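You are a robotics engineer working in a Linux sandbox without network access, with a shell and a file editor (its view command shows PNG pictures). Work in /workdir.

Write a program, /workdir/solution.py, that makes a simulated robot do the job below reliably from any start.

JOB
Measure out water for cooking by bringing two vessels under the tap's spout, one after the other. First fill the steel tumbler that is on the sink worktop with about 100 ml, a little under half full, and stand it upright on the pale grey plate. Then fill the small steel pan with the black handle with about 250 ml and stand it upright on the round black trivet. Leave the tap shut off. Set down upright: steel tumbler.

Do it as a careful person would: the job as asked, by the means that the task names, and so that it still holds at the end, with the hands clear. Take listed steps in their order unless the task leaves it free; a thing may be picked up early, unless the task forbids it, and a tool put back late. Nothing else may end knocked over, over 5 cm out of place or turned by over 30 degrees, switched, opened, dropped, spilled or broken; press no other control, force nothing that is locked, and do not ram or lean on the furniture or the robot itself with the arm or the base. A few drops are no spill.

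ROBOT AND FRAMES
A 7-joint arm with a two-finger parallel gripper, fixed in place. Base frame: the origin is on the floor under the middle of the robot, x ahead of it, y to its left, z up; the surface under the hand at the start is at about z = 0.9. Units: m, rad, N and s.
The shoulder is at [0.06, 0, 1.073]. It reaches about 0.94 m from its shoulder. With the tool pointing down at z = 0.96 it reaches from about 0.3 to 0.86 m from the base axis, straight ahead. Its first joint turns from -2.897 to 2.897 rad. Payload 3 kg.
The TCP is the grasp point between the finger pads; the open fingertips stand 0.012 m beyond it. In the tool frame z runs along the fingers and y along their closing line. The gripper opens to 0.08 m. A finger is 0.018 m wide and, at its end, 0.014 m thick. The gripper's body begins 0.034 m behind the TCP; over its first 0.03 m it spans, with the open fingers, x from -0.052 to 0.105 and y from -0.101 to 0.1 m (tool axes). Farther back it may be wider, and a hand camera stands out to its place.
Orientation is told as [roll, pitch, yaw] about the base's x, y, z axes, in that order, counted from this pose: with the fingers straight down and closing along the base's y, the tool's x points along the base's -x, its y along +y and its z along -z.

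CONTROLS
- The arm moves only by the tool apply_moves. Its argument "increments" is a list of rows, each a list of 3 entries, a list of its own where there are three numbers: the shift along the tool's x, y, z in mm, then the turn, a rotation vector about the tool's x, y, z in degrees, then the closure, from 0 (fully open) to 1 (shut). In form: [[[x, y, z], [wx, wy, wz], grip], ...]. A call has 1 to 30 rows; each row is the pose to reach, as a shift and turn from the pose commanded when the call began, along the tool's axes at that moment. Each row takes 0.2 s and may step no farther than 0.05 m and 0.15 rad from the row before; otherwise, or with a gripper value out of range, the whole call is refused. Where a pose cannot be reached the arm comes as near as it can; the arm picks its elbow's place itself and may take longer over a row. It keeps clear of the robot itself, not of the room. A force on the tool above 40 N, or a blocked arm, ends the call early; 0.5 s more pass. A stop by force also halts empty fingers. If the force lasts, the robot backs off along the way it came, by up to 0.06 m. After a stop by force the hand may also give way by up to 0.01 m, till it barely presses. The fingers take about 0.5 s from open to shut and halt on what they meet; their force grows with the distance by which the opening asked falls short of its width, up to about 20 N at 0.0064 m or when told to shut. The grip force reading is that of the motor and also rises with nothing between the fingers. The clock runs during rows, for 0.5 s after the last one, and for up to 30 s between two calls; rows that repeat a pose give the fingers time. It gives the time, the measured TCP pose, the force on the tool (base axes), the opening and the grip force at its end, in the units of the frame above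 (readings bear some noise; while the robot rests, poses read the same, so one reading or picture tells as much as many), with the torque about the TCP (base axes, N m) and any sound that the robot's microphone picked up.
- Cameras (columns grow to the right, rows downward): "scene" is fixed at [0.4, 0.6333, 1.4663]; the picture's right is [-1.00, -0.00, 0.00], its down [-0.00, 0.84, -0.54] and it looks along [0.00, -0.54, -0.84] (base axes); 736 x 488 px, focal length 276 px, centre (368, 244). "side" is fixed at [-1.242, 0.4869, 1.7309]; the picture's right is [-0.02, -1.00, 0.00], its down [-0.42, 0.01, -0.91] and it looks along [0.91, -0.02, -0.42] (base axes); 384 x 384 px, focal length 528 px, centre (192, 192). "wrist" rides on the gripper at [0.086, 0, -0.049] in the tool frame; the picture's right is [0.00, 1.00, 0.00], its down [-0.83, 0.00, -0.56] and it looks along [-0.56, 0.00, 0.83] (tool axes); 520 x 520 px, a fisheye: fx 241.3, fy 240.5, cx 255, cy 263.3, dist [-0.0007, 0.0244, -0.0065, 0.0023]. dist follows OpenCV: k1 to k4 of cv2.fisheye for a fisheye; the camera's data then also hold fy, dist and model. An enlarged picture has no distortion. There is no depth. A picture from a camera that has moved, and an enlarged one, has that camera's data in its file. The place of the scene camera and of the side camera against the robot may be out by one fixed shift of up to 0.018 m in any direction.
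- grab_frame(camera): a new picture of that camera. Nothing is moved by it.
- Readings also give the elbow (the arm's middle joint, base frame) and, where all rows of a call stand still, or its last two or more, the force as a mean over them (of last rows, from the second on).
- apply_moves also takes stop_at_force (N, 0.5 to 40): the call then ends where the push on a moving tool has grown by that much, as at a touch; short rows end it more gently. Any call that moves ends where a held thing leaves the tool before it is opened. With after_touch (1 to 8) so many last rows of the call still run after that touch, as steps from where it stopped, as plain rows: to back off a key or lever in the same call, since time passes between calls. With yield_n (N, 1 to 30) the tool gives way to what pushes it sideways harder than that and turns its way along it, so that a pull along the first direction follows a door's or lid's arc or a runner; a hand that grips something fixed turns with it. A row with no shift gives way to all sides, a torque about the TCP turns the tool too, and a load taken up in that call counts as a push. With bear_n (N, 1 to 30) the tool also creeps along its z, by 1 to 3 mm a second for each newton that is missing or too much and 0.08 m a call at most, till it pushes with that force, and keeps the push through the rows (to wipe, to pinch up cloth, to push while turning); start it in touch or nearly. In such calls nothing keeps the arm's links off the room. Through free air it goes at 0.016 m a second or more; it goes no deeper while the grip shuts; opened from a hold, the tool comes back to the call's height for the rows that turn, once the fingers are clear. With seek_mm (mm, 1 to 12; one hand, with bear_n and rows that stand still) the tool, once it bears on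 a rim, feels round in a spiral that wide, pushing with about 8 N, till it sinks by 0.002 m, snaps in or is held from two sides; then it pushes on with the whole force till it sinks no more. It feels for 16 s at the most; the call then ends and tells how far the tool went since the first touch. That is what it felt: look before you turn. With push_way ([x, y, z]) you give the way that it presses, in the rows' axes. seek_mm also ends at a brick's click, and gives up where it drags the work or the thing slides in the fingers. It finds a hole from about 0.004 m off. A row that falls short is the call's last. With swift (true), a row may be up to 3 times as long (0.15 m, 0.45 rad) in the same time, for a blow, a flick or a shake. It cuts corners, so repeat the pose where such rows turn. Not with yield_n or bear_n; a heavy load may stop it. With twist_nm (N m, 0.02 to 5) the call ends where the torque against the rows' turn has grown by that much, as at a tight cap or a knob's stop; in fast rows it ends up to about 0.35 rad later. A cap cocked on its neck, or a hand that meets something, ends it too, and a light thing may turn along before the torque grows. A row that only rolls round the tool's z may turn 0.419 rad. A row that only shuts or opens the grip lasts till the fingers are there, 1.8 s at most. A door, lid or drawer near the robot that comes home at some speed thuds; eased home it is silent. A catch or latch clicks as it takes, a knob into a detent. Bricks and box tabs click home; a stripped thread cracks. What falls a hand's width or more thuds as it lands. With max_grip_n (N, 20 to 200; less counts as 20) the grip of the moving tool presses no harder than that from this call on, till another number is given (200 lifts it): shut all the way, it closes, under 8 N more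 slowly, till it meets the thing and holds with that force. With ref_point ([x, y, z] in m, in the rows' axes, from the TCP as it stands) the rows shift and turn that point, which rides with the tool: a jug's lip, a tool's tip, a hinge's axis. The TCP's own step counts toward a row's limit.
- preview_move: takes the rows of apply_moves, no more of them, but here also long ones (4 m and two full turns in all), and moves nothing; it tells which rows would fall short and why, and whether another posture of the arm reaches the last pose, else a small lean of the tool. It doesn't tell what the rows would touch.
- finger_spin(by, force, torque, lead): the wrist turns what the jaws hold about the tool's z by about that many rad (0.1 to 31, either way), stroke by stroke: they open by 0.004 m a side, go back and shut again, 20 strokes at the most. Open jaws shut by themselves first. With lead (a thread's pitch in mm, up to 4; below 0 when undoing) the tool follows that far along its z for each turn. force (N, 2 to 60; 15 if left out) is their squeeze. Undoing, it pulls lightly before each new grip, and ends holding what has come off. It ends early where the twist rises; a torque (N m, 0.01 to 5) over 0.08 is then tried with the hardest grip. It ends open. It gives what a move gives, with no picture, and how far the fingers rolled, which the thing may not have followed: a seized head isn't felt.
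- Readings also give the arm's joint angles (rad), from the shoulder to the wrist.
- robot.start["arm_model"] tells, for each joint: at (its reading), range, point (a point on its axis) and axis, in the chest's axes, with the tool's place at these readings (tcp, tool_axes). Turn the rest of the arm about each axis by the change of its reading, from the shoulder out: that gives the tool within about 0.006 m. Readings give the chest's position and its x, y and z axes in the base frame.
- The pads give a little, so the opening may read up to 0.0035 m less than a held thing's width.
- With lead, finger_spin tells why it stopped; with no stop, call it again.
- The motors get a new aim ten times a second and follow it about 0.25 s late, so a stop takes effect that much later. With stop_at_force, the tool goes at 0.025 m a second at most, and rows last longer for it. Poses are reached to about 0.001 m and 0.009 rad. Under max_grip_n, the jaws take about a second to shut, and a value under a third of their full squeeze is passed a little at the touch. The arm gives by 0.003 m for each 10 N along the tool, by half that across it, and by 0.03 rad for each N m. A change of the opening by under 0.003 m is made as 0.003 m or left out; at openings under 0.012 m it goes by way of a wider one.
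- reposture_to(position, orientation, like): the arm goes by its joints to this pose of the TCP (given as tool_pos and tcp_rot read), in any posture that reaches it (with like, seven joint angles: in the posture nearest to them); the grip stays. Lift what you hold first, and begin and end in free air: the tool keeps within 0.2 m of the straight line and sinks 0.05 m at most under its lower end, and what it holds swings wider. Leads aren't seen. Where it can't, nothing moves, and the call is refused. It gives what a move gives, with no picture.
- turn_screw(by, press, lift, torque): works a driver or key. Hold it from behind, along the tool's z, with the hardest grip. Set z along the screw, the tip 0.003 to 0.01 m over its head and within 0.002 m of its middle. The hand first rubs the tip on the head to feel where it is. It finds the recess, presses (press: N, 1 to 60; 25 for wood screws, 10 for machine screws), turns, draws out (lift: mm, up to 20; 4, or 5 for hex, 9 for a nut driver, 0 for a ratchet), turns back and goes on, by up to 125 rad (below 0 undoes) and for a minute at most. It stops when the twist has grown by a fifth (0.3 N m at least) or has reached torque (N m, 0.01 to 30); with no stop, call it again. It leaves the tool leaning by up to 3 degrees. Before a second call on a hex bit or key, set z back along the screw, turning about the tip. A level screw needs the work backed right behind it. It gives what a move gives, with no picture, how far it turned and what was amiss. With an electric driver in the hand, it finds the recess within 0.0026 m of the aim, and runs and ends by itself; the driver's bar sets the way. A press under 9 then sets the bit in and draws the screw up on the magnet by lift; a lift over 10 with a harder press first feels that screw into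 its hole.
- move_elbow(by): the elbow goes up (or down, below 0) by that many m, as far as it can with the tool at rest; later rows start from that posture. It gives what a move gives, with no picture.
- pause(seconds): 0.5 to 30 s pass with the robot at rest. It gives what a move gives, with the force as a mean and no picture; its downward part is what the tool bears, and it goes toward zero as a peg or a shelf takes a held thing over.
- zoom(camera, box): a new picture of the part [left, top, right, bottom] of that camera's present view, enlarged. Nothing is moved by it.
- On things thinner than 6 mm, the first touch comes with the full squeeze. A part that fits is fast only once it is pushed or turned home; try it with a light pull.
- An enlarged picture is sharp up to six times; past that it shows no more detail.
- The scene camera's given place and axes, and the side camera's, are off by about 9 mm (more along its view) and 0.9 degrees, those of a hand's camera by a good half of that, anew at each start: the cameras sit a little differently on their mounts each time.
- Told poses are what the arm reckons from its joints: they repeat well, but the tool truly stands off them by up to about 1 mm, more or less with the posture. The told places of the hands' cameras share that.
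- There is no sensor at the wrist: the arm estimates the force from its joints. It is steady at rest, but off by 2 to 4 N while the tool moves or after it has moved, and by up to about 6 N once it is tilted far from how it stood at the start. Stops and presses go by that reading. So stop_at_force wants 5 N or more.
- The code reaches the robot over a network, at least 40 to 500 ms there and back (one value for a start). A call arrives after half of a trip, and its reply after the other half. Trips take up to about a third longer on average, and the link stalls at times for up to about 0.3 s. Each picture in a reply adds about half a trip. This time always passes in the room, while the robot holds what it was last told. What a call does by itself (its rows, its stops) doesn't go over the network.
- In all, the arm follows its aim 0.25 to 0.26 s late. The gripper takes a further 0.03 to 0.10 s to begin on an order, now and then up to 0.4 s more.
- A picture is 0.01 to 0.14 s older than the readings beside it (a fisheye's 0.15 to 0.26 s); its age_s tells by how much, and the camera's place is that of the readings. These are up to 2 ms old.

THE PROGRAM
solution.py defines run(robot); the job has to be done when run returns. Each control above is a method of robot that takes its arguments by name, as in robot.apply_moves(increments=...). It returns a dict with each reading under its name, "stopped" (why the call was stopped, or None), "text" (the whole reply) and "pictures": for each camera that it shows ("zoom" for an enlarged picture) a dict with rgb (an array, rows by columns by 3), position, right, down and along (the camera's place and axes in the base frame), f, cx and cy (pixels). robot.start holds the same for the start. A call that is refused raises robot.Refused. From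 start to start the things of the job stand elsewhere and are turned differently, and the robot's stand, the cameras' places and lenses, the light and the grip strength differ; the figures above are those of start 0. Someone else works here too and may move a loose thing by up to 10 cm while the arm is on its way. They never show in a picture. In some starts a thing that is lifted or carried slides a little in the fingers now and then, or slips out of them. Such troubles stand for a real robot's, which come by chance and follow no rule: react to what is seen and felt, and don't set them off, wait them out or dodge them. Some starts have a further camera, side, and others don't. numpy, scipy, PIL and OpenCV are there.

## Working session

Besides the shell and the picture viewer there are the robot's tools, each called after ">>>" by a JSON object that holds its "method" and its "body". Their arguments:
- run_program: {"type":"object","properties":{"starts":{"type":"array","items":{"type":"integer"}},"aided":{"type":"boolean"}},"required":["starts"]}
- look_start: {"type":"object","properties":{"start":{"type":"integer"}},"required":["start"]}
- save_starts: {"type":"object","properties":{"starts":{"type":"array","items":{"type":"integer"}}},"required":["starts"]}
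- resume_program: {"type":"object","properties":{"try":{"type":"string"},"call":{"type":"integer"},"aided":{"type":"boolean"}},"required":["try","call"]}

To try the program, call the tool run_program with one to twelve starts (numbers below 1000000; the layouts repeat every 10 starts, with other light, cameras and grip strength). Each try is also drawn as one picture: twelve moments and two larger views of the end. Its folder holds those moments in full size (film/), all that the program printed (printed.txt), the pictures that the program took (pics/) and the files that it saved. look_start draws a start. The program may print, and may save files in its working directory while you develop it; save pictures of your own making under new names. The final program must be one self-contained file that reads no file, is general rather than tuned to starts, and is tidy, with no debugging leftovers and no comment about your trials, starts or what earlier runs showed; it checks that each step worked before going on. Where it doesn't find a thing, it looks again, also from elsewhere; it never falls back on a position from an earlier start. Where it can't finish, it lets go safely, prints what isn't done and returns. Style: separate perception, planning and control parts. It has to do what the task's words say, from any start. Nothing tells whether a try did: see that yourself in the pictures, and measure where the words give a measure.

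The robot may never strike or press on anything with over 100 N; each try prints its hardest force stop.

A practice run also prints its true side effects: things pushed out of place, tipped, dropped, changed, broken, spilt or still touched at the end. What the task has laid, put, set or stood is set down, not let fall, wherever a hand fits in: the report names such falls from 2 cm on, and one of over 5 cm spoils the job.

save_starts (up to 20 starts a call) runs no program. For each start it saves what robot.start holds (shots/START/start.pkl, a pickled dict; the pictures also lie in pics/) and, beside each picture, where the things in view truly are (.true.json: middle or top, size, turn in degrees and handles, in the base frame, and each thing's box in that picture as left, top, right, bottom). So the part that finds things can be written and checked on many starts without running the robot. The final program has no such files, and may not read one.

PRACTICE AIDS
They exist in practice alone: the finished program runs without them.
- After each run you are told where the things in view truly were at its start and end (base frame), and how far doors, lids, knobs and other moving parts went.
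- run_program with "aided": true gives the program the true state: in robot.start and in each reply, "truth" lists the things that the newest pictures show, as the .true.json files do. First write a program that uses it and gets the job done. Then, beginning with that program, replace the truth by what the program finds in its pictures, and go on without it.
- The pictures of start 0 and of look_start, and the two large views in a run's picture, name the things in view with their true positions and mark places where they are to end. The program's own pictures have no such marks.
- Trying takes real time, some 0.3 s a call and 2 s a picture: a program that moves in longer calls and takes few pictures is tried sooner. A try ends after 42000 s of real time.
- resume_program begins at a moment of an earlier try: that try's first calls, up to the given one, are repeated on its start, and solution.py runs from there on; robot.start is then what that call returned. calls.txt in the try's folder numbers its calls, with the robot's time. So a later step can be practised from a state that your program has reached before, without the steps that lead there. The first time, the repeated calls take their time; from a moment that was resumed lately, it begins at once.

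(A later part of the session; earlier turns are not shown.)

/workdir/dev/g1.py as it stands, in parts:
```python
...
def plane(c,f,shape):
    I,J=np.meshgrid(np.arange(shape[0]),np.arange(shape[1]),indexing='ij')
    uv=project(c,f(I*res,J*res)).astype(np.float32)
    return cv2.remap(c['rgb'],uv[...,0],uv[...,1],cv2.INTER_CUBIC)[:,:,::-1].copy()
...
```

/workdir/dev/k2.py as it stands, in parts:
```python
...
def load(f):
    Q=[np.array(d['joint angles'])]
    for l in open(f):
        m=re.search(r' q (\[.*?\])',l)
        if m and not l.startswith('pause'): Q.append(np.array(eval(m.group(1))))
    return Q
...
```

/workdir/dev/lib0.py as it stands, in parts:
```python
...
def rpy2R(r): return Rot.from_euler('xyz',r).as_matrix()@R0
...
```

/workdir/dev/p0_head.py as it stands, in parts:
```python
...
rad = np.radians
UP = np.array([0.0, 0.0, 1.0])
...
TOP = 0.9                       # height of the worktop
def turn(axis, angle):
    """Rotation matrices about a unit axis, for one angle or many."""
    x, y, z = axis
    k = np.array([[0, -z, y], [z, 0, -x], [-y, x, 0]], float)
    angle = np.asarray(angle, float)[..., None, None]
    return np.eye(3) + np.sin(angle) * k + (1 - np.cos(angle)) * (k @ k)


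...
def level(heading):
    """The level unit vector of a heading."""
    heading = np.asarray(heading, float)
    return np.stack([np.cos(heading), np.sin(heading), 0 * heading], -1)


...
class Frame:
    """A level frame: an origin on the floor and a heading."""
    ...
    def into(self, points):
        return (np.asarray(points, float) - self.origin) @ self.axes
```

View /workdir/v/m.png

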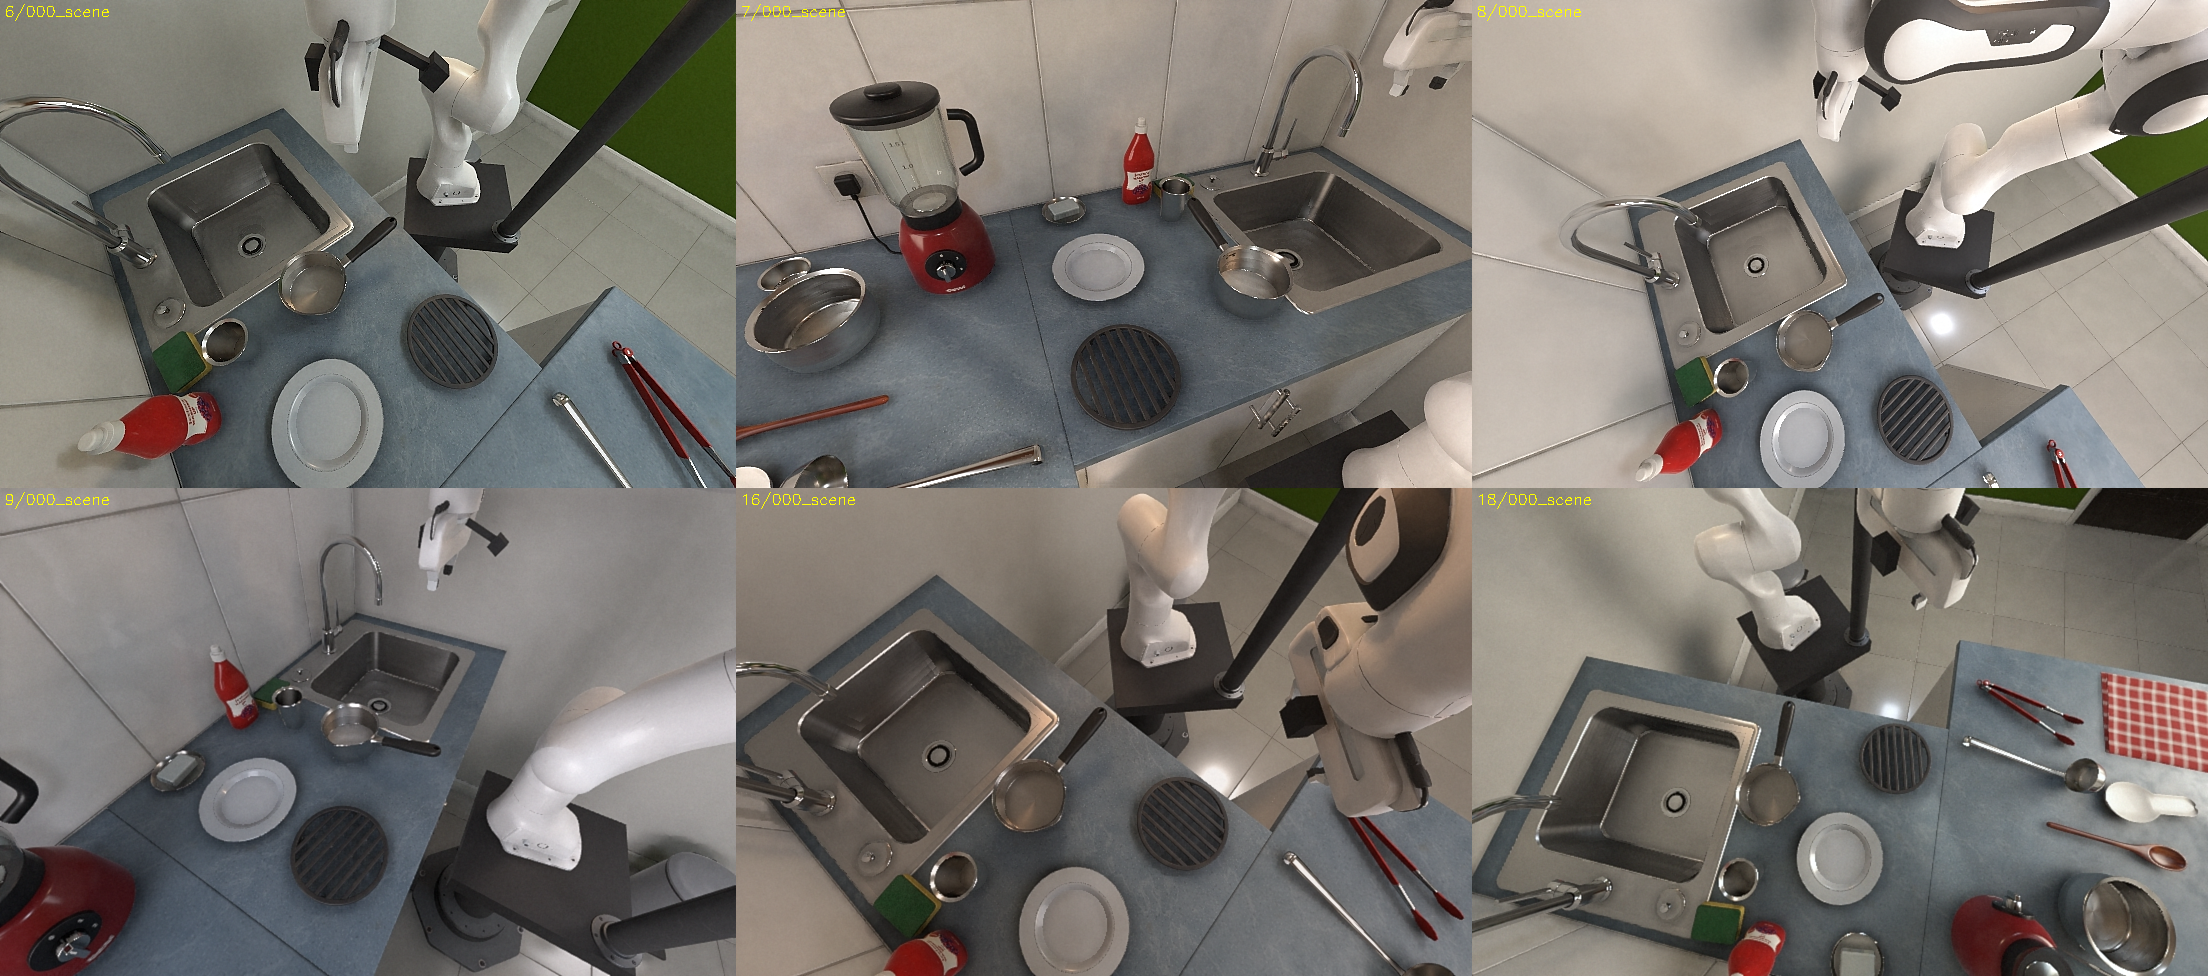

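View /workdir/v/m2.png

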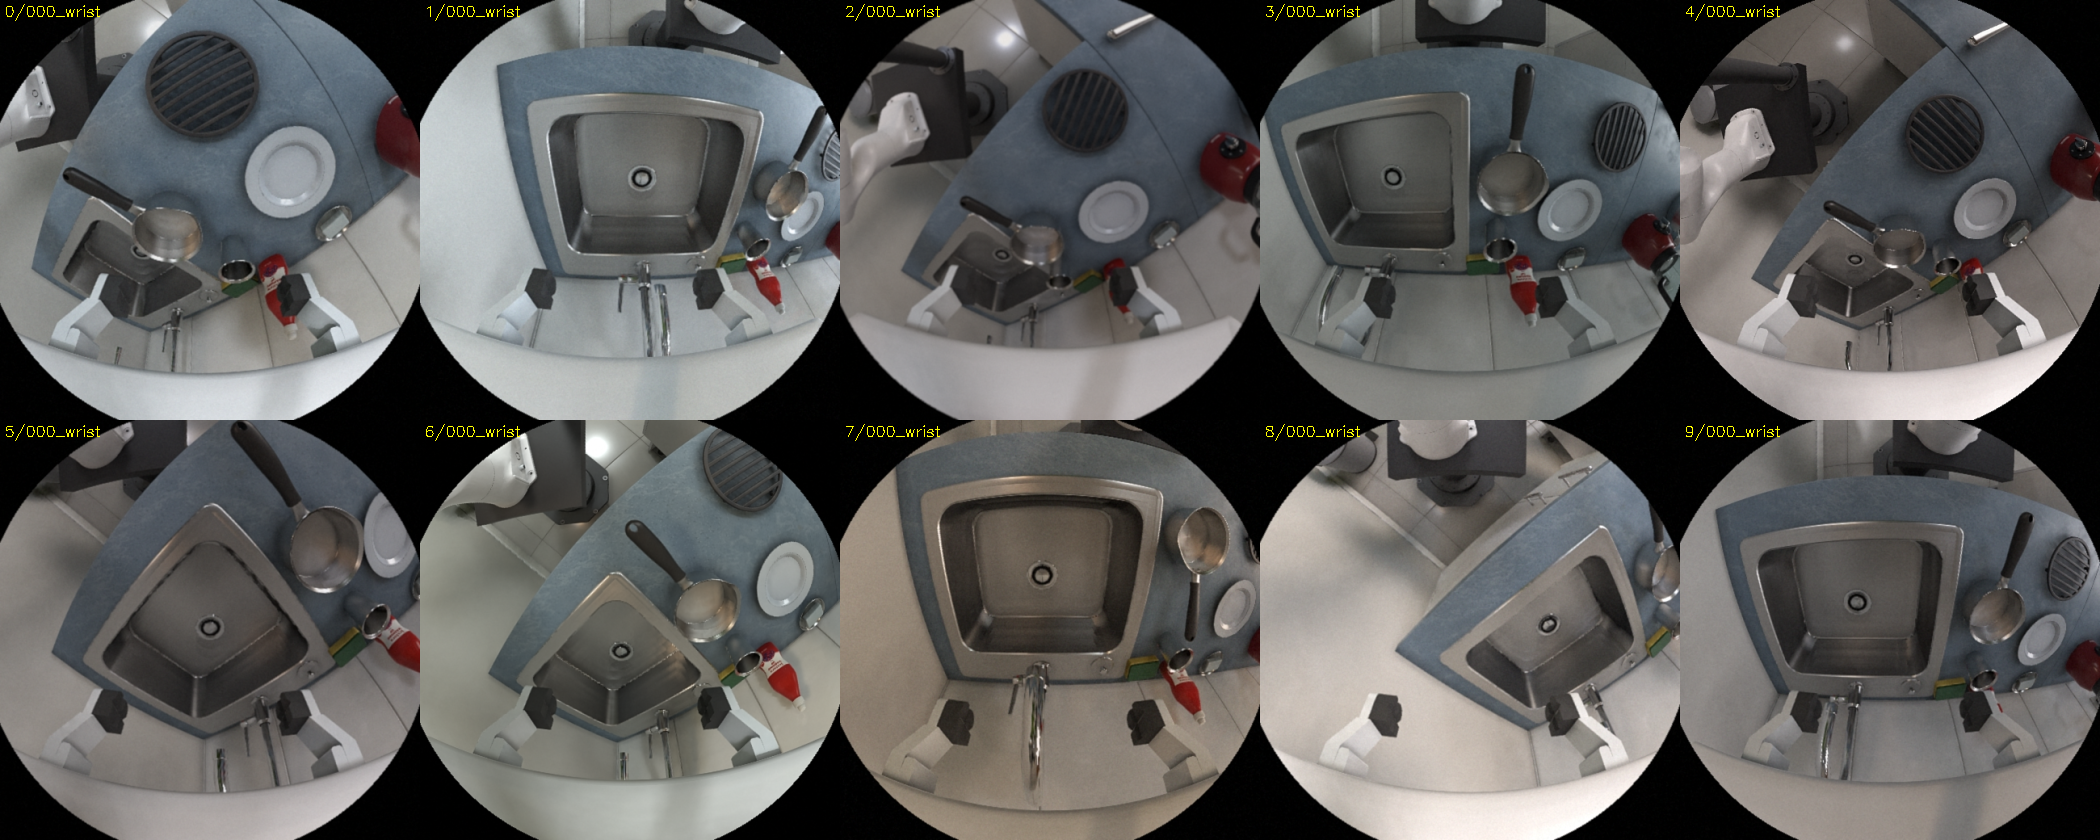

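```bash
cd /workdir; python3 - <<'E'
import json,glob,pickle,numpy as np
for s in range(20):
    T={}
    for f in glob.glob(f'shots/{s}/pics/*.true.json'):
        for t in json.load(open(f))['things']: T[t['name']]=t
    if s in (1,7):
        for k,t in T.items(): print({a:b for a,b in t.items() if a!='box'})
    print(s,sorted(T))
d=pickle.load(open('shots/1/start.pkl','rb')); print(d['text']); print(d['arm_model'])
E
cat runs/006_start1/calls.txt | tail -5; ls -la --time-style=full-iso runs/006_start1 runs/005_start1| head -40; cut -c1-260 runs/006_start1/printed.txt | sed -n 1,60p
```

```text
0 ['milk pan', 'mixer jar', 'side plate', 'steel tumbler', 'trivet', 'washing-up liquid']
{'name': 'steel tumbler', 'centre': [0.646, 0.099, 0.947], 'size': [0.078, 0.076, 0.094], 'yaw': -148.0, 'tilt': 0, 'foot_top_z': [0.9, 0.994]}
{'name': 'side plate', 'centre': [0.6, 0.33, 0.911], 'size': [0.196, 0.196, 0.022], 'yaw': -90.0, 'tilt': 0, 'foot_top_z': [0.9, 0.922]}
{'name': 'milk pan', 'centre': [0.425, 0.143, 0.949], 'size': [0.288, 0.145, 0.098], 'yaw': 180.0, 'tilt': 0, 'foot_top_z': [0.9, 0.998], 'handles': [[0.34, 0.14, 0.976]]}
{'name': 'trivet', 'centre': [0.375, 0.385, 0.909], 'size': [0.18, 0.18, 0.018], 'yaw': -99.0, 'tilt': 0, 'foot_top_z': [0.9, 0.918]}
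{'name': 'tap spout', 'centre': [0.71, -0.189, 1.172], 'handles': [[0.598, -0.189, 1.136]], 'moves': 'turns', 'axis': [0.0, 0.0, 1.0], 'pivot': [0.788, -0.189, 0.992], 'now': 0.0, 'shut_open': [0.0, 60.0]}
{'name': 'tap lever', 'centre': [0.788, -0.248, 0.972], 'handles': [[0.788, -0.254, 1.038]], 'moves': 'turns', 'axis': [0.0, -1.0, 0.0], 'pivot': [0.788, -0.235, 0.952], 'now': 0.0, 'shut_open': [0.0, 40.0]}
1 ['milk pan', 'side plate', 'steel tumbler', 'tap lever', 'tap spout', 'trivet']
2 ['milk pan', 'side plate', 'steel tumbler', 'trivet']
3 ['milk pan', 'side plate', 'steel tumbler', 'tap spout', 'trivet']
4 ['milk pan', 'side plate', 'steel tumbler', 'trivet']
5 ['milk pan', 'side plate', 'steel tumbler', 'tap spout', 'trivet']
6 ['milk pan', 'side plate', 'steel tumbler', 'trivet']
{'name': 'steel tumbler', 'centre': [0.694, 0.105, 0.947], 'size': [0.078, 0.076, 0.094], 'yaw': 179.0, 'tilt': 0, 'foot_top_z': [0.9, 0.994]}
{'name': 'side plate', 'centre': [0.578, 0.341, 0.911], 'size': [0.196, 0.196, 0.022], 'yaw': -65.0, 'tilt': 0, 'foot_top_z': [0.9, 0.922]}
{'name': 'milk pan', 'centre': [0.49, 0.085, 0.949], 'size': [0.288, 0.145, 0.098], 'yaw': 5.0, 'tilt': 0, 'foot_top_z': [0.9, 0.998], 'handles': [[0.575, 0.096, 0.976]]}
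{'name': 'trivet', 'centre': [0.336, 0.377, 0.909], 'size': [0.18, 0.18, 0.018], 'yaw': 2.0, 'tilt': 0, 'foot_top_z': [0.9, 0.918]}
{'name': 'tap spout', 'centre': [0.71, -0.239, 1.172], 'handles': [[0.598, -0.239, 1.136]], 'moves': 'turns', 'axis': [0.0, 0.0, 1.0], 'pivot': [0.788, -0.239, 0.992], 'now': 0.0, 'shut_open': [0.0, 60.0]}
{'name': 'tap lever', 'centre': [0.788, -0.298, 0.972], 'handles': [[0.788, -0.304, 1.038]], 'moves': 'turns', 'axis': [0.0, -1.0, 0.0], 'pivot': [0.788, -0.285, 0.952], 'now': 0.0, 'shut_open': [0.0, 40.0]}
7 ['milk pan', 'side plate', 'steel tumbler', 'tap lever', 'tap spout', 'trivet']
8 ['milk pan', 'side plate', 'steel tumbler', 'trivet']
9 ['milk pan', 'side plate', 'steel tumbler', 'tap spout', 'trivet']
10 ['milk pan', 'side plate', 'steel tumbler', 'trivet', 'washing-up liquid']
11 ['milk pan', 'side plate', 'steel tumbler', 'trivet']
12 ['milk pan', 'side plate', 'steel tumbler', 'tap spout', 'trivet']
13 ['milk pan', 'side plate', 'steel tumbler', 'trivet']
14 ['milk pan', 'side plate', 'steel tumbler', 'tap spout', 'trivet']
15 ['milk pan', 'side plate', 'steel tumbler', 'trivet']
16 ['milk pan', 'side plate', 'steel tumbler', 'trivet']
17 ['milk pan', 'side plate', 'steel tumbler', 'tap lever', 'tap spout', 'trivet']
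18 ['milk pan', 'side plate', 'steel tumbler', 'trivet']
19 ['milk pan', 'side plate', 'steel tumbler', 'tap spout', 'trivet']
time_s: 0.0
tool_pos: [0.4211, -0.2422, 1.227]
tcp_rot: [0.0, -0.001, 0.0]
wrist_force: [0.0, 0.0, 0.0]
ft_torque: [0.0, 0.0, 0.0]
grip_width: 0.0799
finger_force: 0.0
joint angles: [-0.508, -0.393, -0.066, 2.079, -0.024, 1.454, -0.569]
elbow: [0.018, 0.0169, 1.396]
chest position: [-0.0001, -0.0001, 1.0729]
chest axes: [[1.0, -0.0002, 0.0], [0.0002, 1.0, 0.0], [0.0, 0.0, 1.0]]
{'at': [-0.50841, -0.39287, -0.0672, 2.07886, -0.02461, 1.45421, -0.56845], 'range': [[-2.86234, 2.86234], [-1.72788, 1.72788], [-2.86234, 2.86234], [0.10472, 3.03687], [-2.86234, 2.86234], [-0.57596, 3.12414], [-3.64774, 2.07694]], 'point': [[0.06, 0.0, 0.0], [0.06, 0.0, 0.0], [-0.0457, 0.0589, 0.2919], [0.018, 0.0171, 0.3234], [0.3465, -0.1949, 0.3609], [0.3465, -0.1949, 0.3609], [0.4209, -0.2421, 0.254]], 'axis': [[0.0, 0.0, 1.0], [0.4868, 0.8735, 0.0], [-0.3345, 0.1864, 0.9238], [0.5399, 0.8413, 0.0257], [0.8376, -0.5339, -0.1156], [0.5377, 0.8432, 0.0013], [0.0012, 0.0007, -1.0]], 'slides': [False, False, False, False, False, False, False], 'tcp': [0.421, -0.2421, 0.154], 'tool_axes': [[-1.0, -0.0007, -0.0012], [-0.0007, 1.0, 0.0007], [0.0012, 0.0007, -1.0]]}
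101 178.6 s apply_moves
102 180.4 s apply_moves
103 182.5 s apply_moves
104 184.5 s apply_moves
105 184.9 s zoom
runs/005_start1:
total 8532
drwxr-xr-x 4 agent agent    4096 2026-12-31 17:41:06.181610865 +0000 .
drwxr-xr-x 7 agent agent    4096 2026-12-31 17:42:50.789614100 +0000 ..
-rw-r--r-- 1 agent agent     721 1970-01-01 00:00:00.000000000 +0000 calls.txt
drwxr-xr-x 2 agent agent    4096 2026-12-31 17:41:06.149610864 +0000 film
-rw-r--r-- 1 agent agent 1420164 1970-01-01 00:00:00.000000000 +0000 film.png
drwxr-xr-x 2 agent agent    4096 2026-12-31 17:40:43.783376956 +0000 pics
-rw-r--r-- 1 agent agent    6743 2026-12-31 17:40:51.101610399 +0000 printed.txt
-rw-r--r-- 1 agent agent  444787 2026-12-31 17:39:33.003070659 +0000 s0.pkl
-rw-r--r-- 1 agent agent  444787 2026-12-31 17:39:35.337562631 +0000 s1.pkl
-rw-r--r-- 1 agent agent  444787 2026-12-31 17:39:41.441608245 +0000 s2.pkl
-rw-r--r-- 1 agent agent  444787 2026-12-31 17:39:48.292788051 +0000 s3.pkl
-rw-r--r-- 1 agent agent  444787 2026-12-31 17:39:53.812384505 +0000 s4.pkl
-rw-r--r-- 1 agent agent  444787 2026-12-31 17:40:06.712683400 +0000 s5.pkl
-rw-r--r-- 1 agent agent  444104 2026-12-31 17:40:19.877697494 +0000 s6.pkl
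-rw-r--r-- 1 agent agent  444104 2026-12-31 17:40:26.495637272 +0000 s7.pkl
-rw-r--r-- 1 agent agent  444104 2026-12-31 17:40:43.797971403 +0000 s8.pkl
-rw-r--r-- 1 agent agent    6855 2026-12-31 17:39:23.955340119 +0000 solution.py
-rw-r--r-- 1 agent agent  813641 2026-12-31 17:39:36.539256078 +0000 w1.pkl
-rw-r--r-- 1 agent agent  813641 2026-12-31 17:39:42.929520396 +0000 w2.pkl
-rw-r--r-- 1 agent agent  812804 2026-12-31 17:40:10.034283638 +0000 w3.pkl
-rw-r--r-- 1 agent agent  812958 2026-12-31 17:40:27.857479345 +0000 w4.pkl

runs/006_start1:
total 10448
drwxr-xr-x 4 agent agent    4096 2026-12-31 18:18:27.017680149 +0000 .
drwxr-xr-x 7 agent agent    4096 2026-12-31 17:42:50.789614100 +0000 ..
-rw-r--r-- 1 agent agent    2122 1970-01-01 00:00:00.000000000 +0000 calls.txt
drwxr-xr-x 2 agent agent    4096 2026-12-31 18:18:26.997680149 +0000 film
-rw-r--r-- 1 agent agent 1439251 1970-01-01 00:00:00.000000000 +0000 film.png
drwxr-xr-x 2 agent agent    4096 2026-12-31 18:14:24.516241663 +0000 pics
-rw-r--r-- 1 agent agent   20283 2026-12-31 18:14:24.537672652 +0000 printed.txt
-rw-r--r-- 1 agent agent  444043 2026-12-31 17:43:55.825616111 +0000 s0.pkl
-rw-r--r-- 1 agent agent  444531 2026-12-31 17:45:39.977619331 +0000 s1.pkl
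-rw-r--r-- 1 agent agent  444104 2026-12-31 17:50:05.089026605 +0000 s6.pkl
-rw-r--r-- 1 agent agent  444104 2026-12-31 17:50:15.585985436 +0000 s7.pkl
-rw-r--r-- 1 agent agent  444400 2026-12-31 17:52:38.899635456 +0000 s8.pkl
-rw-r--r-- 1 agent agent  444043 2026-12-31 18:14:24.537672652 +0000 s9.pkl
-rw-r--r-- 1 agent agent    8836 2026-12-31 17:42:50.796943587 +0000 solution.py
move t 1.4 p [0.4202, -0.2994, 1.2005] r [0.005, -0.348, 0.005] F [-0.4, 2.6, -0.1] T [-0.42, -0.23, 0.01] w 0.0799 0.0 q [-0.499, -0.456, -0.234, 2.274, 0.15, 1.059, -0.785] stop None
move t 3.2 p [0.52, -0.3598, 1.1208] r [-0.004, -0.784, 0.174] F [-0.9, 5.6, -1.9] T [-0.66, -0.49, -0.36] w 0.0401 0.1 q [-0.234, -0.11, -0.525, 2.213, 0.906, 0.73, -1.555] stop None
move t 5.4 p [0.6599, -0.329, 1.0797] r [-0.002, -1.014, 0.387] F [-1.4, 5.2, -2.5] T [-0.34, -0.51, -0.33] w 0.0401 0.1 q [-0.227, 0.278, -0.459, 1.904, 1.405, 0.942, -1.923] stop None
move t 7.1 p [0.7485, -0.2693, 1.065] r [-0.002, -1.012, 0.386] F [-1.2, 6.0, -3.6] T [-0.53, -0.58, -0.34] w 0.0401 0.2 q [-0.15, 0.417, -0.374, 1.747, 1.477, 0.815, -1.85] stop None
move t 9.0 p [0.7876, -0.2533, 1.0385] r [-0.002, -1.014, 0.386] F [-2.2, 5.4, -3.3] T [-0.29, -0.62, -0.38] w 0.0401 0.0 q [-0.143, 0.534, -0.337, 1.635, 1.52, 0.778, -1.843] stop None
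grip t 10.3 p [0.7879, -0.2543, 1.0383] r [0.028, -1.014, 0.361] F [-0.8, 3.3, -2.5] T [0.08, -0.27, -0.39] w 0.012 30.5 q [-0.147, 0.538, -0.339, 1.632, 1.517, 0.791, -1.827] stop None
lever t 12.8 p [0.7751, -0.2541, 1.0372] r [-0.102, -1.157, 0.476] F [2.0, 3.1, -2.7] T [0.24, -0.38, -0.22] w 0.012 29.9 q [-0.197, 0.496, -0.291, 1.717, 1.735, 0.817, -2.091] stop None
move t 14.5 p [0.7748, -0.254, 1.0373] r [-0.096, -1.159, 0.468] F [-0.8, 6.2, -2.0] T [-0.4, -0.47, -0.4] w 0.0396 0.0 q [-0.195, 0.496, -0.29, 1.719, 1.738, 0.815, -2.091] stop None
move t 16.0 p [0.7316, -0.2696, 1.0568] r [-0.142, -1.152, 0.51] F [-1.3, 5.8, -2.8] T [-0.39, -0.68, -0.51] w 0.0396 0.1 q [-0.215, 0.375, -0.316, 1.847, 1.696, 0.84, -2.122] stop None
move t 17.7 p [0.6602, -0.3291, 1.0801] r [-0.14, -1.152, 0.51] F [-1.4, 6.2, -2.8] T [-0.47, -0.49, -0.48] w 0.0396 0.0 q [-0.307, 0.271, -0.387, 1.943, 1.585, 0.97, -2.119] stop None
move t 19.6 p [0.5202, -0.3599, 1.1206] r [0.002, -0.785, 0.175] F [-0.8, 5.2, -3.3] T [-0.52, -0.4, -0.24] w 0.0396 0.0 q [-0.307, -0.103, -0.457, 2.21, 0.92, 0.744, -1.564] stop None
move t 21.7 p [0.4192, -0.3001, 1.1498] r [-0.005, -0.437, 0.003] F [0.2, 2.1, -1.9] T [-0.35, -0.22, 0.01] w 0.0396 0.1 q [-0.524, -0.468, -0.23, 2.44, 0.248, 0.846, -0.885] stop None
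   TRUE {'name': 'tap lever', 'centre': [0.785, -0.248, 0.972], 'handles': [[0.775, -0.254, 1.036]], 'now': 8.8}
   TRUE {'name': 'tap spout', 'centre': [0.71, -0.183, 1.172], 'handles': [[0.598, -0.175, 1.136]], 'now': -4.0}
move t 26.0 p [0.4193, 0.0507, 1.151] r [-0.002, -0.4, -0.002] F [-1.5, 1.7, -1.7] T [-0.29, -0.43, 0.13] w 0.0797 0.0 q [-0.079, -0.892, 0.213, 2.733, 0.164, 0.895, 0.014] stop None
move t 28.5 p [0.6184, 0.094, 1.0553] r [-0.002, -0.437, 0.171] F [-1.2, 2.7, -0.9] T [-0.48, -0.3, -0.17] w 0.0797 0.1 q [-0.115, -0.091, 0.283, 2.372, 0.056, 0.421, -0.044] stop None
move t 30.4 p [0.6182, 0.0944, 0.9753] r [-0.002, -0.438, 0.178] F [0.2, 2.2, -0.7] T [-0.44, -0.25, 0.09] w 0.0797 0.0 q [-0.113, 0.066, 0.276, 2.435, -0.049, 0.206, 0.024] stop None
move t 32.2 p [0.643, 0.0986, 0.9749] r [-0.002, -0.437, 0.178] F [-1.4, 2.3, -1.3] T [-0.38, -0.31, -0.03] w 0.0797 0.1 q [-0.101, 0.131, 0.258, 2.347, -0.096, 0.234, 0.059] stop None
grip t 34.0 p [0.6429, 0.0987, 0.9751] r [-0.002, -0.437, 0.178] F [-1.4, 2.1, -1.4] T [-0.35, -0.31, -0.06] w 0.0658 30.1 q [-0.101, 0.131, 0.26, 2.347, -0.096, 0.232, 0.059] stop None
move t 35.7 p [0.6426, 0.0988, 1.0351] r [-0.002, -0.437, 0.178] F [-0.7, 2.7, -2.3] T [-0.53, -0.42, 0.07] w 0.0658 30.1 q [-0.112, 0.014, 0.279, 2.309, 0.0, 0.382, -0.01] stop None
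move t 37.8 p [0.5497, -0.0499, 1.0305] r [0.005, -0.433, 0.0] F [-0.3, 2.8, -1.1] T [-0.48, -0.13, -0.07] w 0.0658 29.9 q [-0.18, -0.258, 0.089, 2.625, 0.192, 0.349, -0.257] stop None
move t 40.2 p [0.5291, -0.1894, 0.9698] r [0.0, -0.869, -0.003] F [-0.8, 5.2, -2.6] T [-0.54, -0.45, -0.22] w 0.0658 30.3 q [0.618, -0.094, -0.958, 2.492, 2.119, 0.236, -2.41] stop None
pause t 42.1 p [0.5295, -0.1891, 0.97] r [0.0, -0.869, -0.001] F [-1.2, 5.7, -2.7] T [-0.48, -0.36, -0.35] w 0.0658 30.5 q [0.618, -0.094, -0.956, 2.492, 2.115, 0.236, -2.407] stop None
pause t 44.0 p [0.5295, -0.1891, 0.97] r [0.0, -0.869, -0.001] F [-1.2, 5.7, -2.7] T [-0.47, -0.37, -0.36] w 0.0658 30.4 q [0.618, -0.094, -0.956, 2.492, 2.115, 0.236, -2.407] stop None
in t 45.5 p [0.5893, -0.1882, 0.9703] r [-0.002, -0.873, 0.0] F [-1.5, 5.3, -3.3] T [-0.58, -0.5, -0.39] w 0.0658 29.8 q [0.621, 0.134, -0.925, 2.353, 2.059, 0.339, -2.196] stop None
pause t 46.9 p [0.5892, -0.1884, 0.9701] r [-0.002, -0.873, 0.0] F [-1.7, 5.3, -3.5] T [-0.58, -0.51, -0.42] w 0.0658 30.0 q [0.621, 0.136, -0.927, 2.353, 2.061, 0.34, -2.197] stop None
pause t 48.3 p [0.5892, -0.1884, 0.9701] r [-0.002, -0.873, 0.0] F [-1.7, 5.3, -3.7] T [-0.58, -0.5, -0.42] w 0.0658 29.5 q [0.621, 0.136, -0.927, 2.353, 2.059, 0.34, -2.197] stop None
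pause t 49.7 p [0.5892, -0.1884, 0.97] r [-0.002, -0.873, 0.0] F [-1.7, 5.2, -3.8] T [-0.58, -0.49, -0.41] w 0.0658 30.0 q [0.621, 0.136, -0.927, 2.353, 2.059, 0.34, -2.197] stop None
pause t 51.1 p [0.5892, -0.1884, 0.97] r [-0.002, -0.873, 0.0] F [-1.7, 5.3, -4.0] T [-0.58, -0.49, -0.42] w 0.0658 29.9 q [0.621, 0.136, -0.927, 2.353, 2.059, 0.34, -2.196] stop None
pause t 52.5 p [0.5892, -0.1884, 0.9699] r [0.0, -0.873, 0.0] F [-1.7, 5.3, -4.2] T [-0.58, -0.49, -0.42] w 0.0658 29.6 q [0.621, 0.136, -0.927, 2.353, 2.059, 0.34, -2.196] stop None
pause t 53.9 p [0.5892, -0.1884, 0.9699] r [0.0, -0.873, 0.0] F [-1.7, 5.3, -4.4] T [-0.59, -0.49, -0.43] w 0.0658 30.1 q [0.621, 0.136, -0.927, 2.353, 2.059, 0.34, -2.196] stop None
pause t 55.3 p [0.5892, -0.1884, 0.9699] r [-0.002, -0.873, 0.0] F [-1.7, 5.3, -4.6] T [-0.58, -0.48, -0.43] w 0.0658 30.0 q [0.621, 0.136, -0.927, 2.353, 2.059, 0.34, -2.196] stop None
pause t 56.7 p [0.5892, -0.1884, 0.9698] r [-0.002, -0.873, 0.0] F [-1.7, 5.3, -4.7] T [-0.59, -0.49, -0.43] w 0.0658 30.0 q [0.621, 0.136, -0.927, 2.353, 2.059, 0.34, -2.196] stop None
   TRUE {'name': 'steel tumbler', 'centre': [0.604, -0.188, 0.945], 'size': [0.078, 0.076, 0.094], 'yaw': -156.0, 'tilt': 25, 'foot_top_z': [0.881, 1.009]}
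out t 58.9 p [0.5291, -0.1881, 0.97] r [0.0, -0.871, 0.0] F [-0.7, 4.3, -5.3] T [-0.46, -0.32, -0.26] w 0.0658 30.1 q [0.604, -0.098, -0.941, 2.494, 2.119, 0.237, -2.412] stop None
pause t 60.4 p [0.5293, -0.1882, 0.9701] r [0.0, -0.871, 0.0] F [-0.7, 4.3, -5.3] T [-0.46, -0.33, -0.26] w 0.0658 30.0 q [0.604, -0.096, -0.941, 2.494, 2.119, 0.237, -2.412] stop None
pause t 61.8 p [0.5293, -0.1882, 0.9702] r [0.0, -0.871, 0.0] F [-0.7, 4.3, -5.3] T [-0.45, -0.33, -0.27] w 0.0658 29.8 q [0.604, -0.096, -0.941, 2.494, 2.119, 0.237, -2.412] stop None
pause t 63.2 p [0.5293, -0.1882, 0.9702] r [0.0, -0.871, 0.0] F [-0.6, 4.3, -5.3] T [-0.46, -0.33, -0.26] w 0.0658 29.9 q [0.604, -0.096, -0.941, 2.494, 2.119, 0.237, -2.412] stop None
move t 66.0 p [0.5292, -0.0497, 1.0503] r [-0.002, -0.436, 0.0] F [-0.3, 1.6, -3.8] T [-0.27, -0.38, 0.09] w 0.0658 29.8 q [-0.312, -0.368, 0.222, 2.662, 0.284, 0.419, -0.321] stop None
move t 69.5 p [0.5996, 0.3304, 1.0538] r [-0.002, -0.438, 0.521] F [-1.5, 2.2, -4.5] T [-0.32, -0.42, -0.12] w 0.0658 29.8 q [-0.063, 0.124, 0.618, 2.142, -0.176, 0.464, 0.154] stop None
move t 70.8 p [0.5995, 0.3308, 0.9931] r [-0.002, -0.44, 0.521] F [-1.1, 3.4, -2.2] T [-0.34, -0.39, -0.14] w 0.0658 30.8 q [-0.003, 0.232, 0.543, 2.182, -0.342, 0.337, 0.279] stop None
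STOPPED time_s: 73.0
tool_pos: [0.5998, 0.3303, 0.9803]
tcp_rot: [-0.002, -0.438, 0.52]
wrist_force: [0.6, 3.3, -1.2]
ft_torque: [-0.33, -0.2, -0.05]
grip_width: 0.0658
finger_force: 29.7
joint angles: [0.016, 0.257, 0.517, 2.183, -0.38, 0.312, 0.309]
elbow: [0.2089, 0.043, 1.3599]
joints allow a turn about the tool's z of: [2.793, -4.363]
chest position: [-0.0001, -0.0001, 1.0729]
chest axes: [[1.0, 0.0, 0.0], [0.0, 1.0, 0.0], [0.0, 0.0, 1.0]]
stopped in row 6: the force on the tool changed by as much as was asked; the commanded pose now lies on the row's line, as far along as the tool got
move t 73.0 p [0.5998, 0.3303, 0.9803] r [-0.002, -0.438, 0.52] F [0.6, 3.3, -1.2] T [-0.33, -0.2, -0.05] w 0.0658 29.7 q [0.016, 0.257, 0.517, 2.183, -0.38, 0.312, 0.309] stop stopped in row 6: the force on the tool changed by as much as was asked; the comman
move t 74.3 p [0.5997, 0.3304, 0.9804] r [-0.002, -0.44, 0.52] F [0.9, 3.8, -1.0] T [-0.41, -0.18, -0.03] w 0.0797 0.0 q [0.016, 0.257, 0.517, 2.185, -0.382, 0.311, 0.309] stop None
move t 76.0 p [0.5781, 0.3175, 0.9801] r [-0.002, -0.44, 0.52] F [-0.4, 3.8, -1.1] T [-0.3, -0.23, -0.13] w 0.0797 0.0 q [-0.017, 0.187, 0.545, 2.279, -0.332, 0.274, 0.278] stop None
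move t 77.7 p [0.5782, 0.3177, 1.0803] r [0.0, -0.44, 0.52] F [-0.8, 3.3, -1.7] T [-0.41, -0.34, -0.14] w 0.0797 0.1 q [-0.077, -0.005, 0.627, 2.203, -0.021, 0.504, 0.047] stop None
   TRUE {'name': 'steel tumbler', 'centre': [0.602, 0.332, 0.952], 'size': [0.078, 0.076, 0.094], 'yaw': -128.0, 'tilt': 0, 'foot_top_z': [0.905, 0.999]}
move t 80.4 p [0.6201, 0.3302, 1.1203] r [0.0, 0.002, 0.004] F [-2.3, 1.5, 0.0] T [-0.46, -0.4, -0.23] w 0.0797 0.0 q [0.045, 0.34, 0.579, 1.546, -0.188, 1.312, 0.644] stop None
```

```bash
cd /workdir/dev; cat > see0.py <<'E'

class View:
    """A picture and its camera. A hand camera's view also holds the tool's
    axes, in which the error of its mount stays the same."""

    def __init__(self, picture, tool=None):
        self.rgb = np.asarray(picture["rgb"])
        self.data = picture
        self.tool = tool
        self.shade = cv2.GaussianBlur(np.log(self.rgb + np.float32(12)), (0, 0), 0.7)

    def camera(self, mount):
        position = np.array(self.data["position"], float)
        axes = np.array([self.data[k] for k in ("right", "down", "along")], float).T
        if self.tool is None or mount is None:
            return position, axes
        twist = Rotation.from_rotvec(self.tool @ mount[3:]).as_matrix()
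        return position + self.tool @ mount[:3], twist @ axes

    def project(self, points, mount=None):
        """Pixels of points, and which of them lie in the picture."""
        position, axes = self.camera(mount)
        data, rays = self.data, points - position
        x, y, z = np.moveaxis(rays @ axes, -1, 0)
        off = np.hypot(x, y) + 1e-9
        angle = np.arctan2(off, z)
        if data.get("model") == "fisheye":
            bent = angle * np.polyval([*data["dist"][::-1], 1], angle ** 2)
            seen = angle < 1.05
        else:
            bent, seen = np.tan(np.minimum(angle, 1.4)), angle < 1.4
        pixels = np.stack([data["cx"] + data["f"] * bent * x / off,
                           data["cy"] + data.get("fy", data["f"]) * bent * y / off], -1)
        seen &= ((pixels > 2) & (pixels < np.array(self.rgb.shape[1::-1]) - 3)).all(-1)
        if self.tool is not None:
            seen &= rays @ self.tool[:, 2] > -0.3 * (rays @ self.tool[:, 0])
        return pixels, seen

    def sample(self, image, pixels):
        """The image at a two-dimensional array of pixels."""
        return cv2.remap(image, pixels.astype(np.float32), None, cv2.INTER_LINEAR,
                         borderMode=cv2.BORDER_REPLICATE)


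class Grid:
    """Cells on level planes, for seeing the pictures as if from above."""

    def __init__(self, frame, low, high, step):
        self.step = step
        u, v = (np.arange(a, b, step) for a, b in zip(low, high))
        self.cells = frame.out(np.stack(np.meshgrid(u, v, 0.0, indexing="ij"), -1)[:, :, 0])

    def edges(self, views, height, mount=None):
        """Each cell's edge as a complex number of twice the normal's angle,
        near 1 in size where all views that see the cell agree on it."""
        total, count = 0, 0
        for view in views:
            pixels, seen = view.project(self.cells + height * UP, mount)
            image = cv2.GaussianBlur(view.sample(view.shade, pixels), (0, 0), 0.9)
            du, dv = np.gradient(image, axis=(0, 1))
            tensor = ((du + 1j * dv) ** 2).mean(-1)
            total = total + seen * tensor / (np.abs(tensor) + EDGE_FLOOR ** 2)
            count = count + seen
        return total / np.maximum(count, min(len(views), 2))

    def match(self, edges, points, normals):
        """How well an outline fits the edges, with its origin at each cell."""
        cells = np.round(points / self.step).astype(int)
        half = np.abs(cells).max()
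        stamp = np.zeros((2 * half + 1,) * 2, complex)
        np.add.at(stamp, tuple((cells + half).T), (normals @ [1, 1j]) ** 2 / len(cells))
        return sum(cv2.filter2D(np.float32(part(edges)), -1, np.float32(part(stamp)),
                                borderType=cv2.BORDER_CONSTANT) for part in (np.real, np.imag))


EDGE_FLOOR = 0.03


def rounded_box(low, high, corner, step=0.006):
    """Points and normals round a box with rounded corners, in the plane."""
    (u0, v0), (u1, v1) = np.add(low, corner), np.subtract(high, corner)
    hubs = np.array([(u1, v1), (u0, v1), (u0, v0), (u1, v0)])
    points, normals = [], []
    for i, hub in enumerate(hubs):
        arc = level(np.pi / 2 * (i + np.arange(0, 1, step / (1.57 * corner))))[:, :2]
        side, normal = hubs[(i + 1) % 4] - hub, level(np.pi / 2 * (i + 1))[:2]
        along = np.arange(0, 1, step / np.linalg.norm(side))[:, None]
        points += [hub + corner * arc, hub + corner * normal + along * side]
        normals += [arc, np.tile(normal, (len(along), 1))]
    return np.concatenate(points), np.concatenate(normals)


FLANGE = ((-0.458, -0.243), (0.04, 0.243), 0.015)
BASIN = ((-0.422, -0.205), (-0.06, 0.205), 0.04)
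BACK_WALL, FRONT_EDGE, SIDE_WALL = 0.057, -0.548, -0.303


def spot_sink(views):
    """The sink's frame, roughly, and how well its outline fitted."""
    grid = Grid(Frame(0, 0, 0), (-0.6, -1.2), (1.5, 1.2), 0.007)
    edges = sum(grid.edges([view], TOP) for view in views)
    edges = cv2.GaussianBlur(edges.real, (0, 0), 1.2) + 1j * cv2.GaussianBlur(edges.imag, (0, 0), 1.2)
    rim = rounded_box((FRONT_EDGE, SIDE_WALL), (BACK_WALL, 0.7), 0.004)
    rim = [part[rim[0][:, 1] < 0.4] for part in rim]
    points, normals = map(np.concatenate, zip(rounded_box(*FLANGE), rounded_box(*BASIN), rim))
    best = []
    for heading in rad(np.arange(-100, 101, 2.0)):
        axes = turn(UP, heading)[:2, :2]
        fit = grid.match(edges, points @ axes.T, normals @ axes.T)
        fit[grid.cells @ level(heading) < -FRONT_EDGE] = 0
        cell = grid.cells.reshape(-1, 3)[fit.argmax()]
        best.append((fit.max(), cell[0], cell[1], heading))
    score, *place = max(best)
    return Frame(*place), score, np.array(best)
E
cat > t1.py <<'E'
import pickle,time
from lib0 import rpy2R
exec(open('p0_head.py').read()); exec(open('see0.py').read())
TAPS={1:(0.788,-0.189,0),3:(0.788,-0.239,0),7:(0.788,-0.239,0),9:(0.788,-0.239,0),0:(0.838,-0.238,45),2:(0.838,-0.238,45),5:(0.838,-0.238,45),4:(0.838,-0.188,45),8:(0.888,-0.188,45),6:(0.888,-0.238,45)}
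def truesink(s):
    u,v,y=TAPS[s%10]; o=turn(UP,rad(y))@[u,v,0]; return Frame(o[0],o[1],rad(y))
if __name__=='__main__':
  for s in range(20):
    d=pickle.load(open(f'../shots/{s}/start.pkl','rb')); P=d['pictures']; T=truesink(s)
    out=''
    for vs in ([View(P['scene']),View(P['wrist'],rpy2R(d['tcp_rot']))],[View(P['scene'])],[View(P['wrist'],rpy2R(d['tcp_rot']))]):
        t=time.time(); F,sc,b=spot_sink(vs)
        far=b[np.abs(b[:,3]-F.heading)>0.2,0].max()
        out+=' | %s %5.1f sc %.2f 2nd %.2f'%(np.round(T.into(F.origin)[:2]*1000),np.degrees(F.heading-T.heading),sc,far)
    print(s,out,'%.1fs'%(time.time()-t))
E
python3 t1.py
```

```text
0  | [27. -8.]  -1.0 sc 0.84 2nd 0.45 | [27. -8.]  -1.0 sc 0.61 2nd 0.30 | [ -7. -33.]  -1.0 sc 0.40 2nd 0.20 1.2s
1  | [-2.  4.]   2.0 sc 0.82 2nd 0.58 | [33. 11.]  -2.0 sc 0.56 2nd 0.30 | [-2. -3.]   0.0 sc 0.60 2nd 0.28 1.1s
2  | [-7. -3.]  -1.0 sc 0.86 2nd 0.45 | [-12.  -8.]  -1.0 sc 0.51 2nd 0.27 | [-2. 12.]  -1.0 sc 0.43 2nd 0.23 1.1s
3  | [26. -2.]   0.0 sc 0.87 2nd 0.54 | [33. -2.]  -2.0 sc 0.46 2nd 0.26 | [ 5. -9.]   0.0 sc 0.56 2nd 0.30 1.1s
4  | [ 3. -4.]  -1.0 sc 0.65 2nd 0.38 | [-22.  11.]   1.0 sc 0.39 2nd 0.21 | [  3. -14.]  -1.0 sc 0.44 2nd 0.25 1.1s
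5  | [-2. -8.]   1.0 sc 0.83 2nd 0.43 | [ 18. -58.]   1.0 sc 0.39 2nd 0.25 | [-2. -8.]  -1.0 sc 0.55 2nd 0.24 1.1s
6  | [-3.  2.]  -1.0 sc 0.98 2nd 0.45 | [-3.  2.]  -1.0 sc 0.55 2nd 0.28 | [-3.  2.]   1.0 sc 0.44 2nd 0.20 1.1s
7  | [ 40. -30.]   0.0 sc 0.69 2nd 0.52 | [ 54. -86.]   0.0 sc 0.40 2nd 0.31 | [19. -2.]   0.0 sc 0.54 2nd 0.31 1.1s
8  | [2. 6.]  -1.0 sc 0.96 2nd 0.51 | [-3. 21.]   1.0 sc 0.58 2nd 0.29 | [7. 1.]  -1.0 sc 0.45 2nd 0.24 1.1s
9  | [-2.  5.]   0.0 sc 0.93 2nd 0.55 | [ -2. -51.]  -2.0 sc 0.49 2nd 0.33 | [ 5. -9.]  -2.0 sc 0.58 2nd 0.30 1.2s
10  | [-7. -3.]  -1.0 sc 0.83 2nd 0.43 | [-17.   7.]  -1.0 sc 0.58 2nd 0.28 | [  3. -23.]   1.0 sc 0.40 2nd 0.20 1.2s
11  | [ 12. -10.]   2.0 sc 0.74 2nd 0.46 | [ 19. -24.]   0.0 sc 0.50 2nd 0.29 | [ 5. -3.]   2.0 sc 0.30 2nd 0.19 1.3s
12  | [-2.  2.]  -1.0 sc 1.01 2nd 0.43 | [-7. -3.]  -1.0 sc 0.60 2nd 0.28 | [-2. 12.]  -1.0 sc 0.43 2nd 0.19 1.2s
13  | [-2. -9.]   2.0 sc 0.69 2nd 0.46 | [-23. -65.]   0.0 sc 0.41 2nd 0.35 | [-2. -9.]   2.0 sc 0.39 2nd 0.25 1.2s
14  | [  3. -14.]  -1.0 sc 0.96 2nd 0.48 | [ 27. -58.]  -1.0 sc 0.48 2nd 0.31 | [  3. -14.]  -1.0 sc 0.57 2nd 0.26 1.3s
15  | [ 3. -3.]  -1.0 sc 0.95 2nd 0.47 | [-2.  2.]  -1.0 sc 0.63 2nd 0.30 | [  8. -18.]   1.0 sc 0.45 2nd 0.28 1.2s
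16  | [-3.  2.]  -1.0 sc 0.80 2nd 0.52 | [-3.  2.]  -1.0 sc 0.55 2nd 0.29 | [17. -8.]  -1.0 sc 0.32 2nd 0.27 1.3s
17  | [19. 12.]   2.0 sc 0.84 2nd 0.58 | [26. 12.]  -2.0 sc 0.57 2nd 0.33 | [ 5. -2.]   0.0 sc 0.55 2nd 0.28 1.3s
18  | [-8. -4.]   1.0 sc 1.08 2nd 0.58 | [-8. -4.]   1.0 sc 0.62 2nd 0.29 | [-3. -9.]   1.0 sc 0.48 2nd 0.29 1.4s
19  | [ 12. -37.]  -2.0 sc 0.89 2nd 0.56 | [ 19. -44.]  -2.0 sc 0.50 2nd 0.32 | [  5. -16.]  -2.0 sc 0.50 2nd 0.32 1.4s
```

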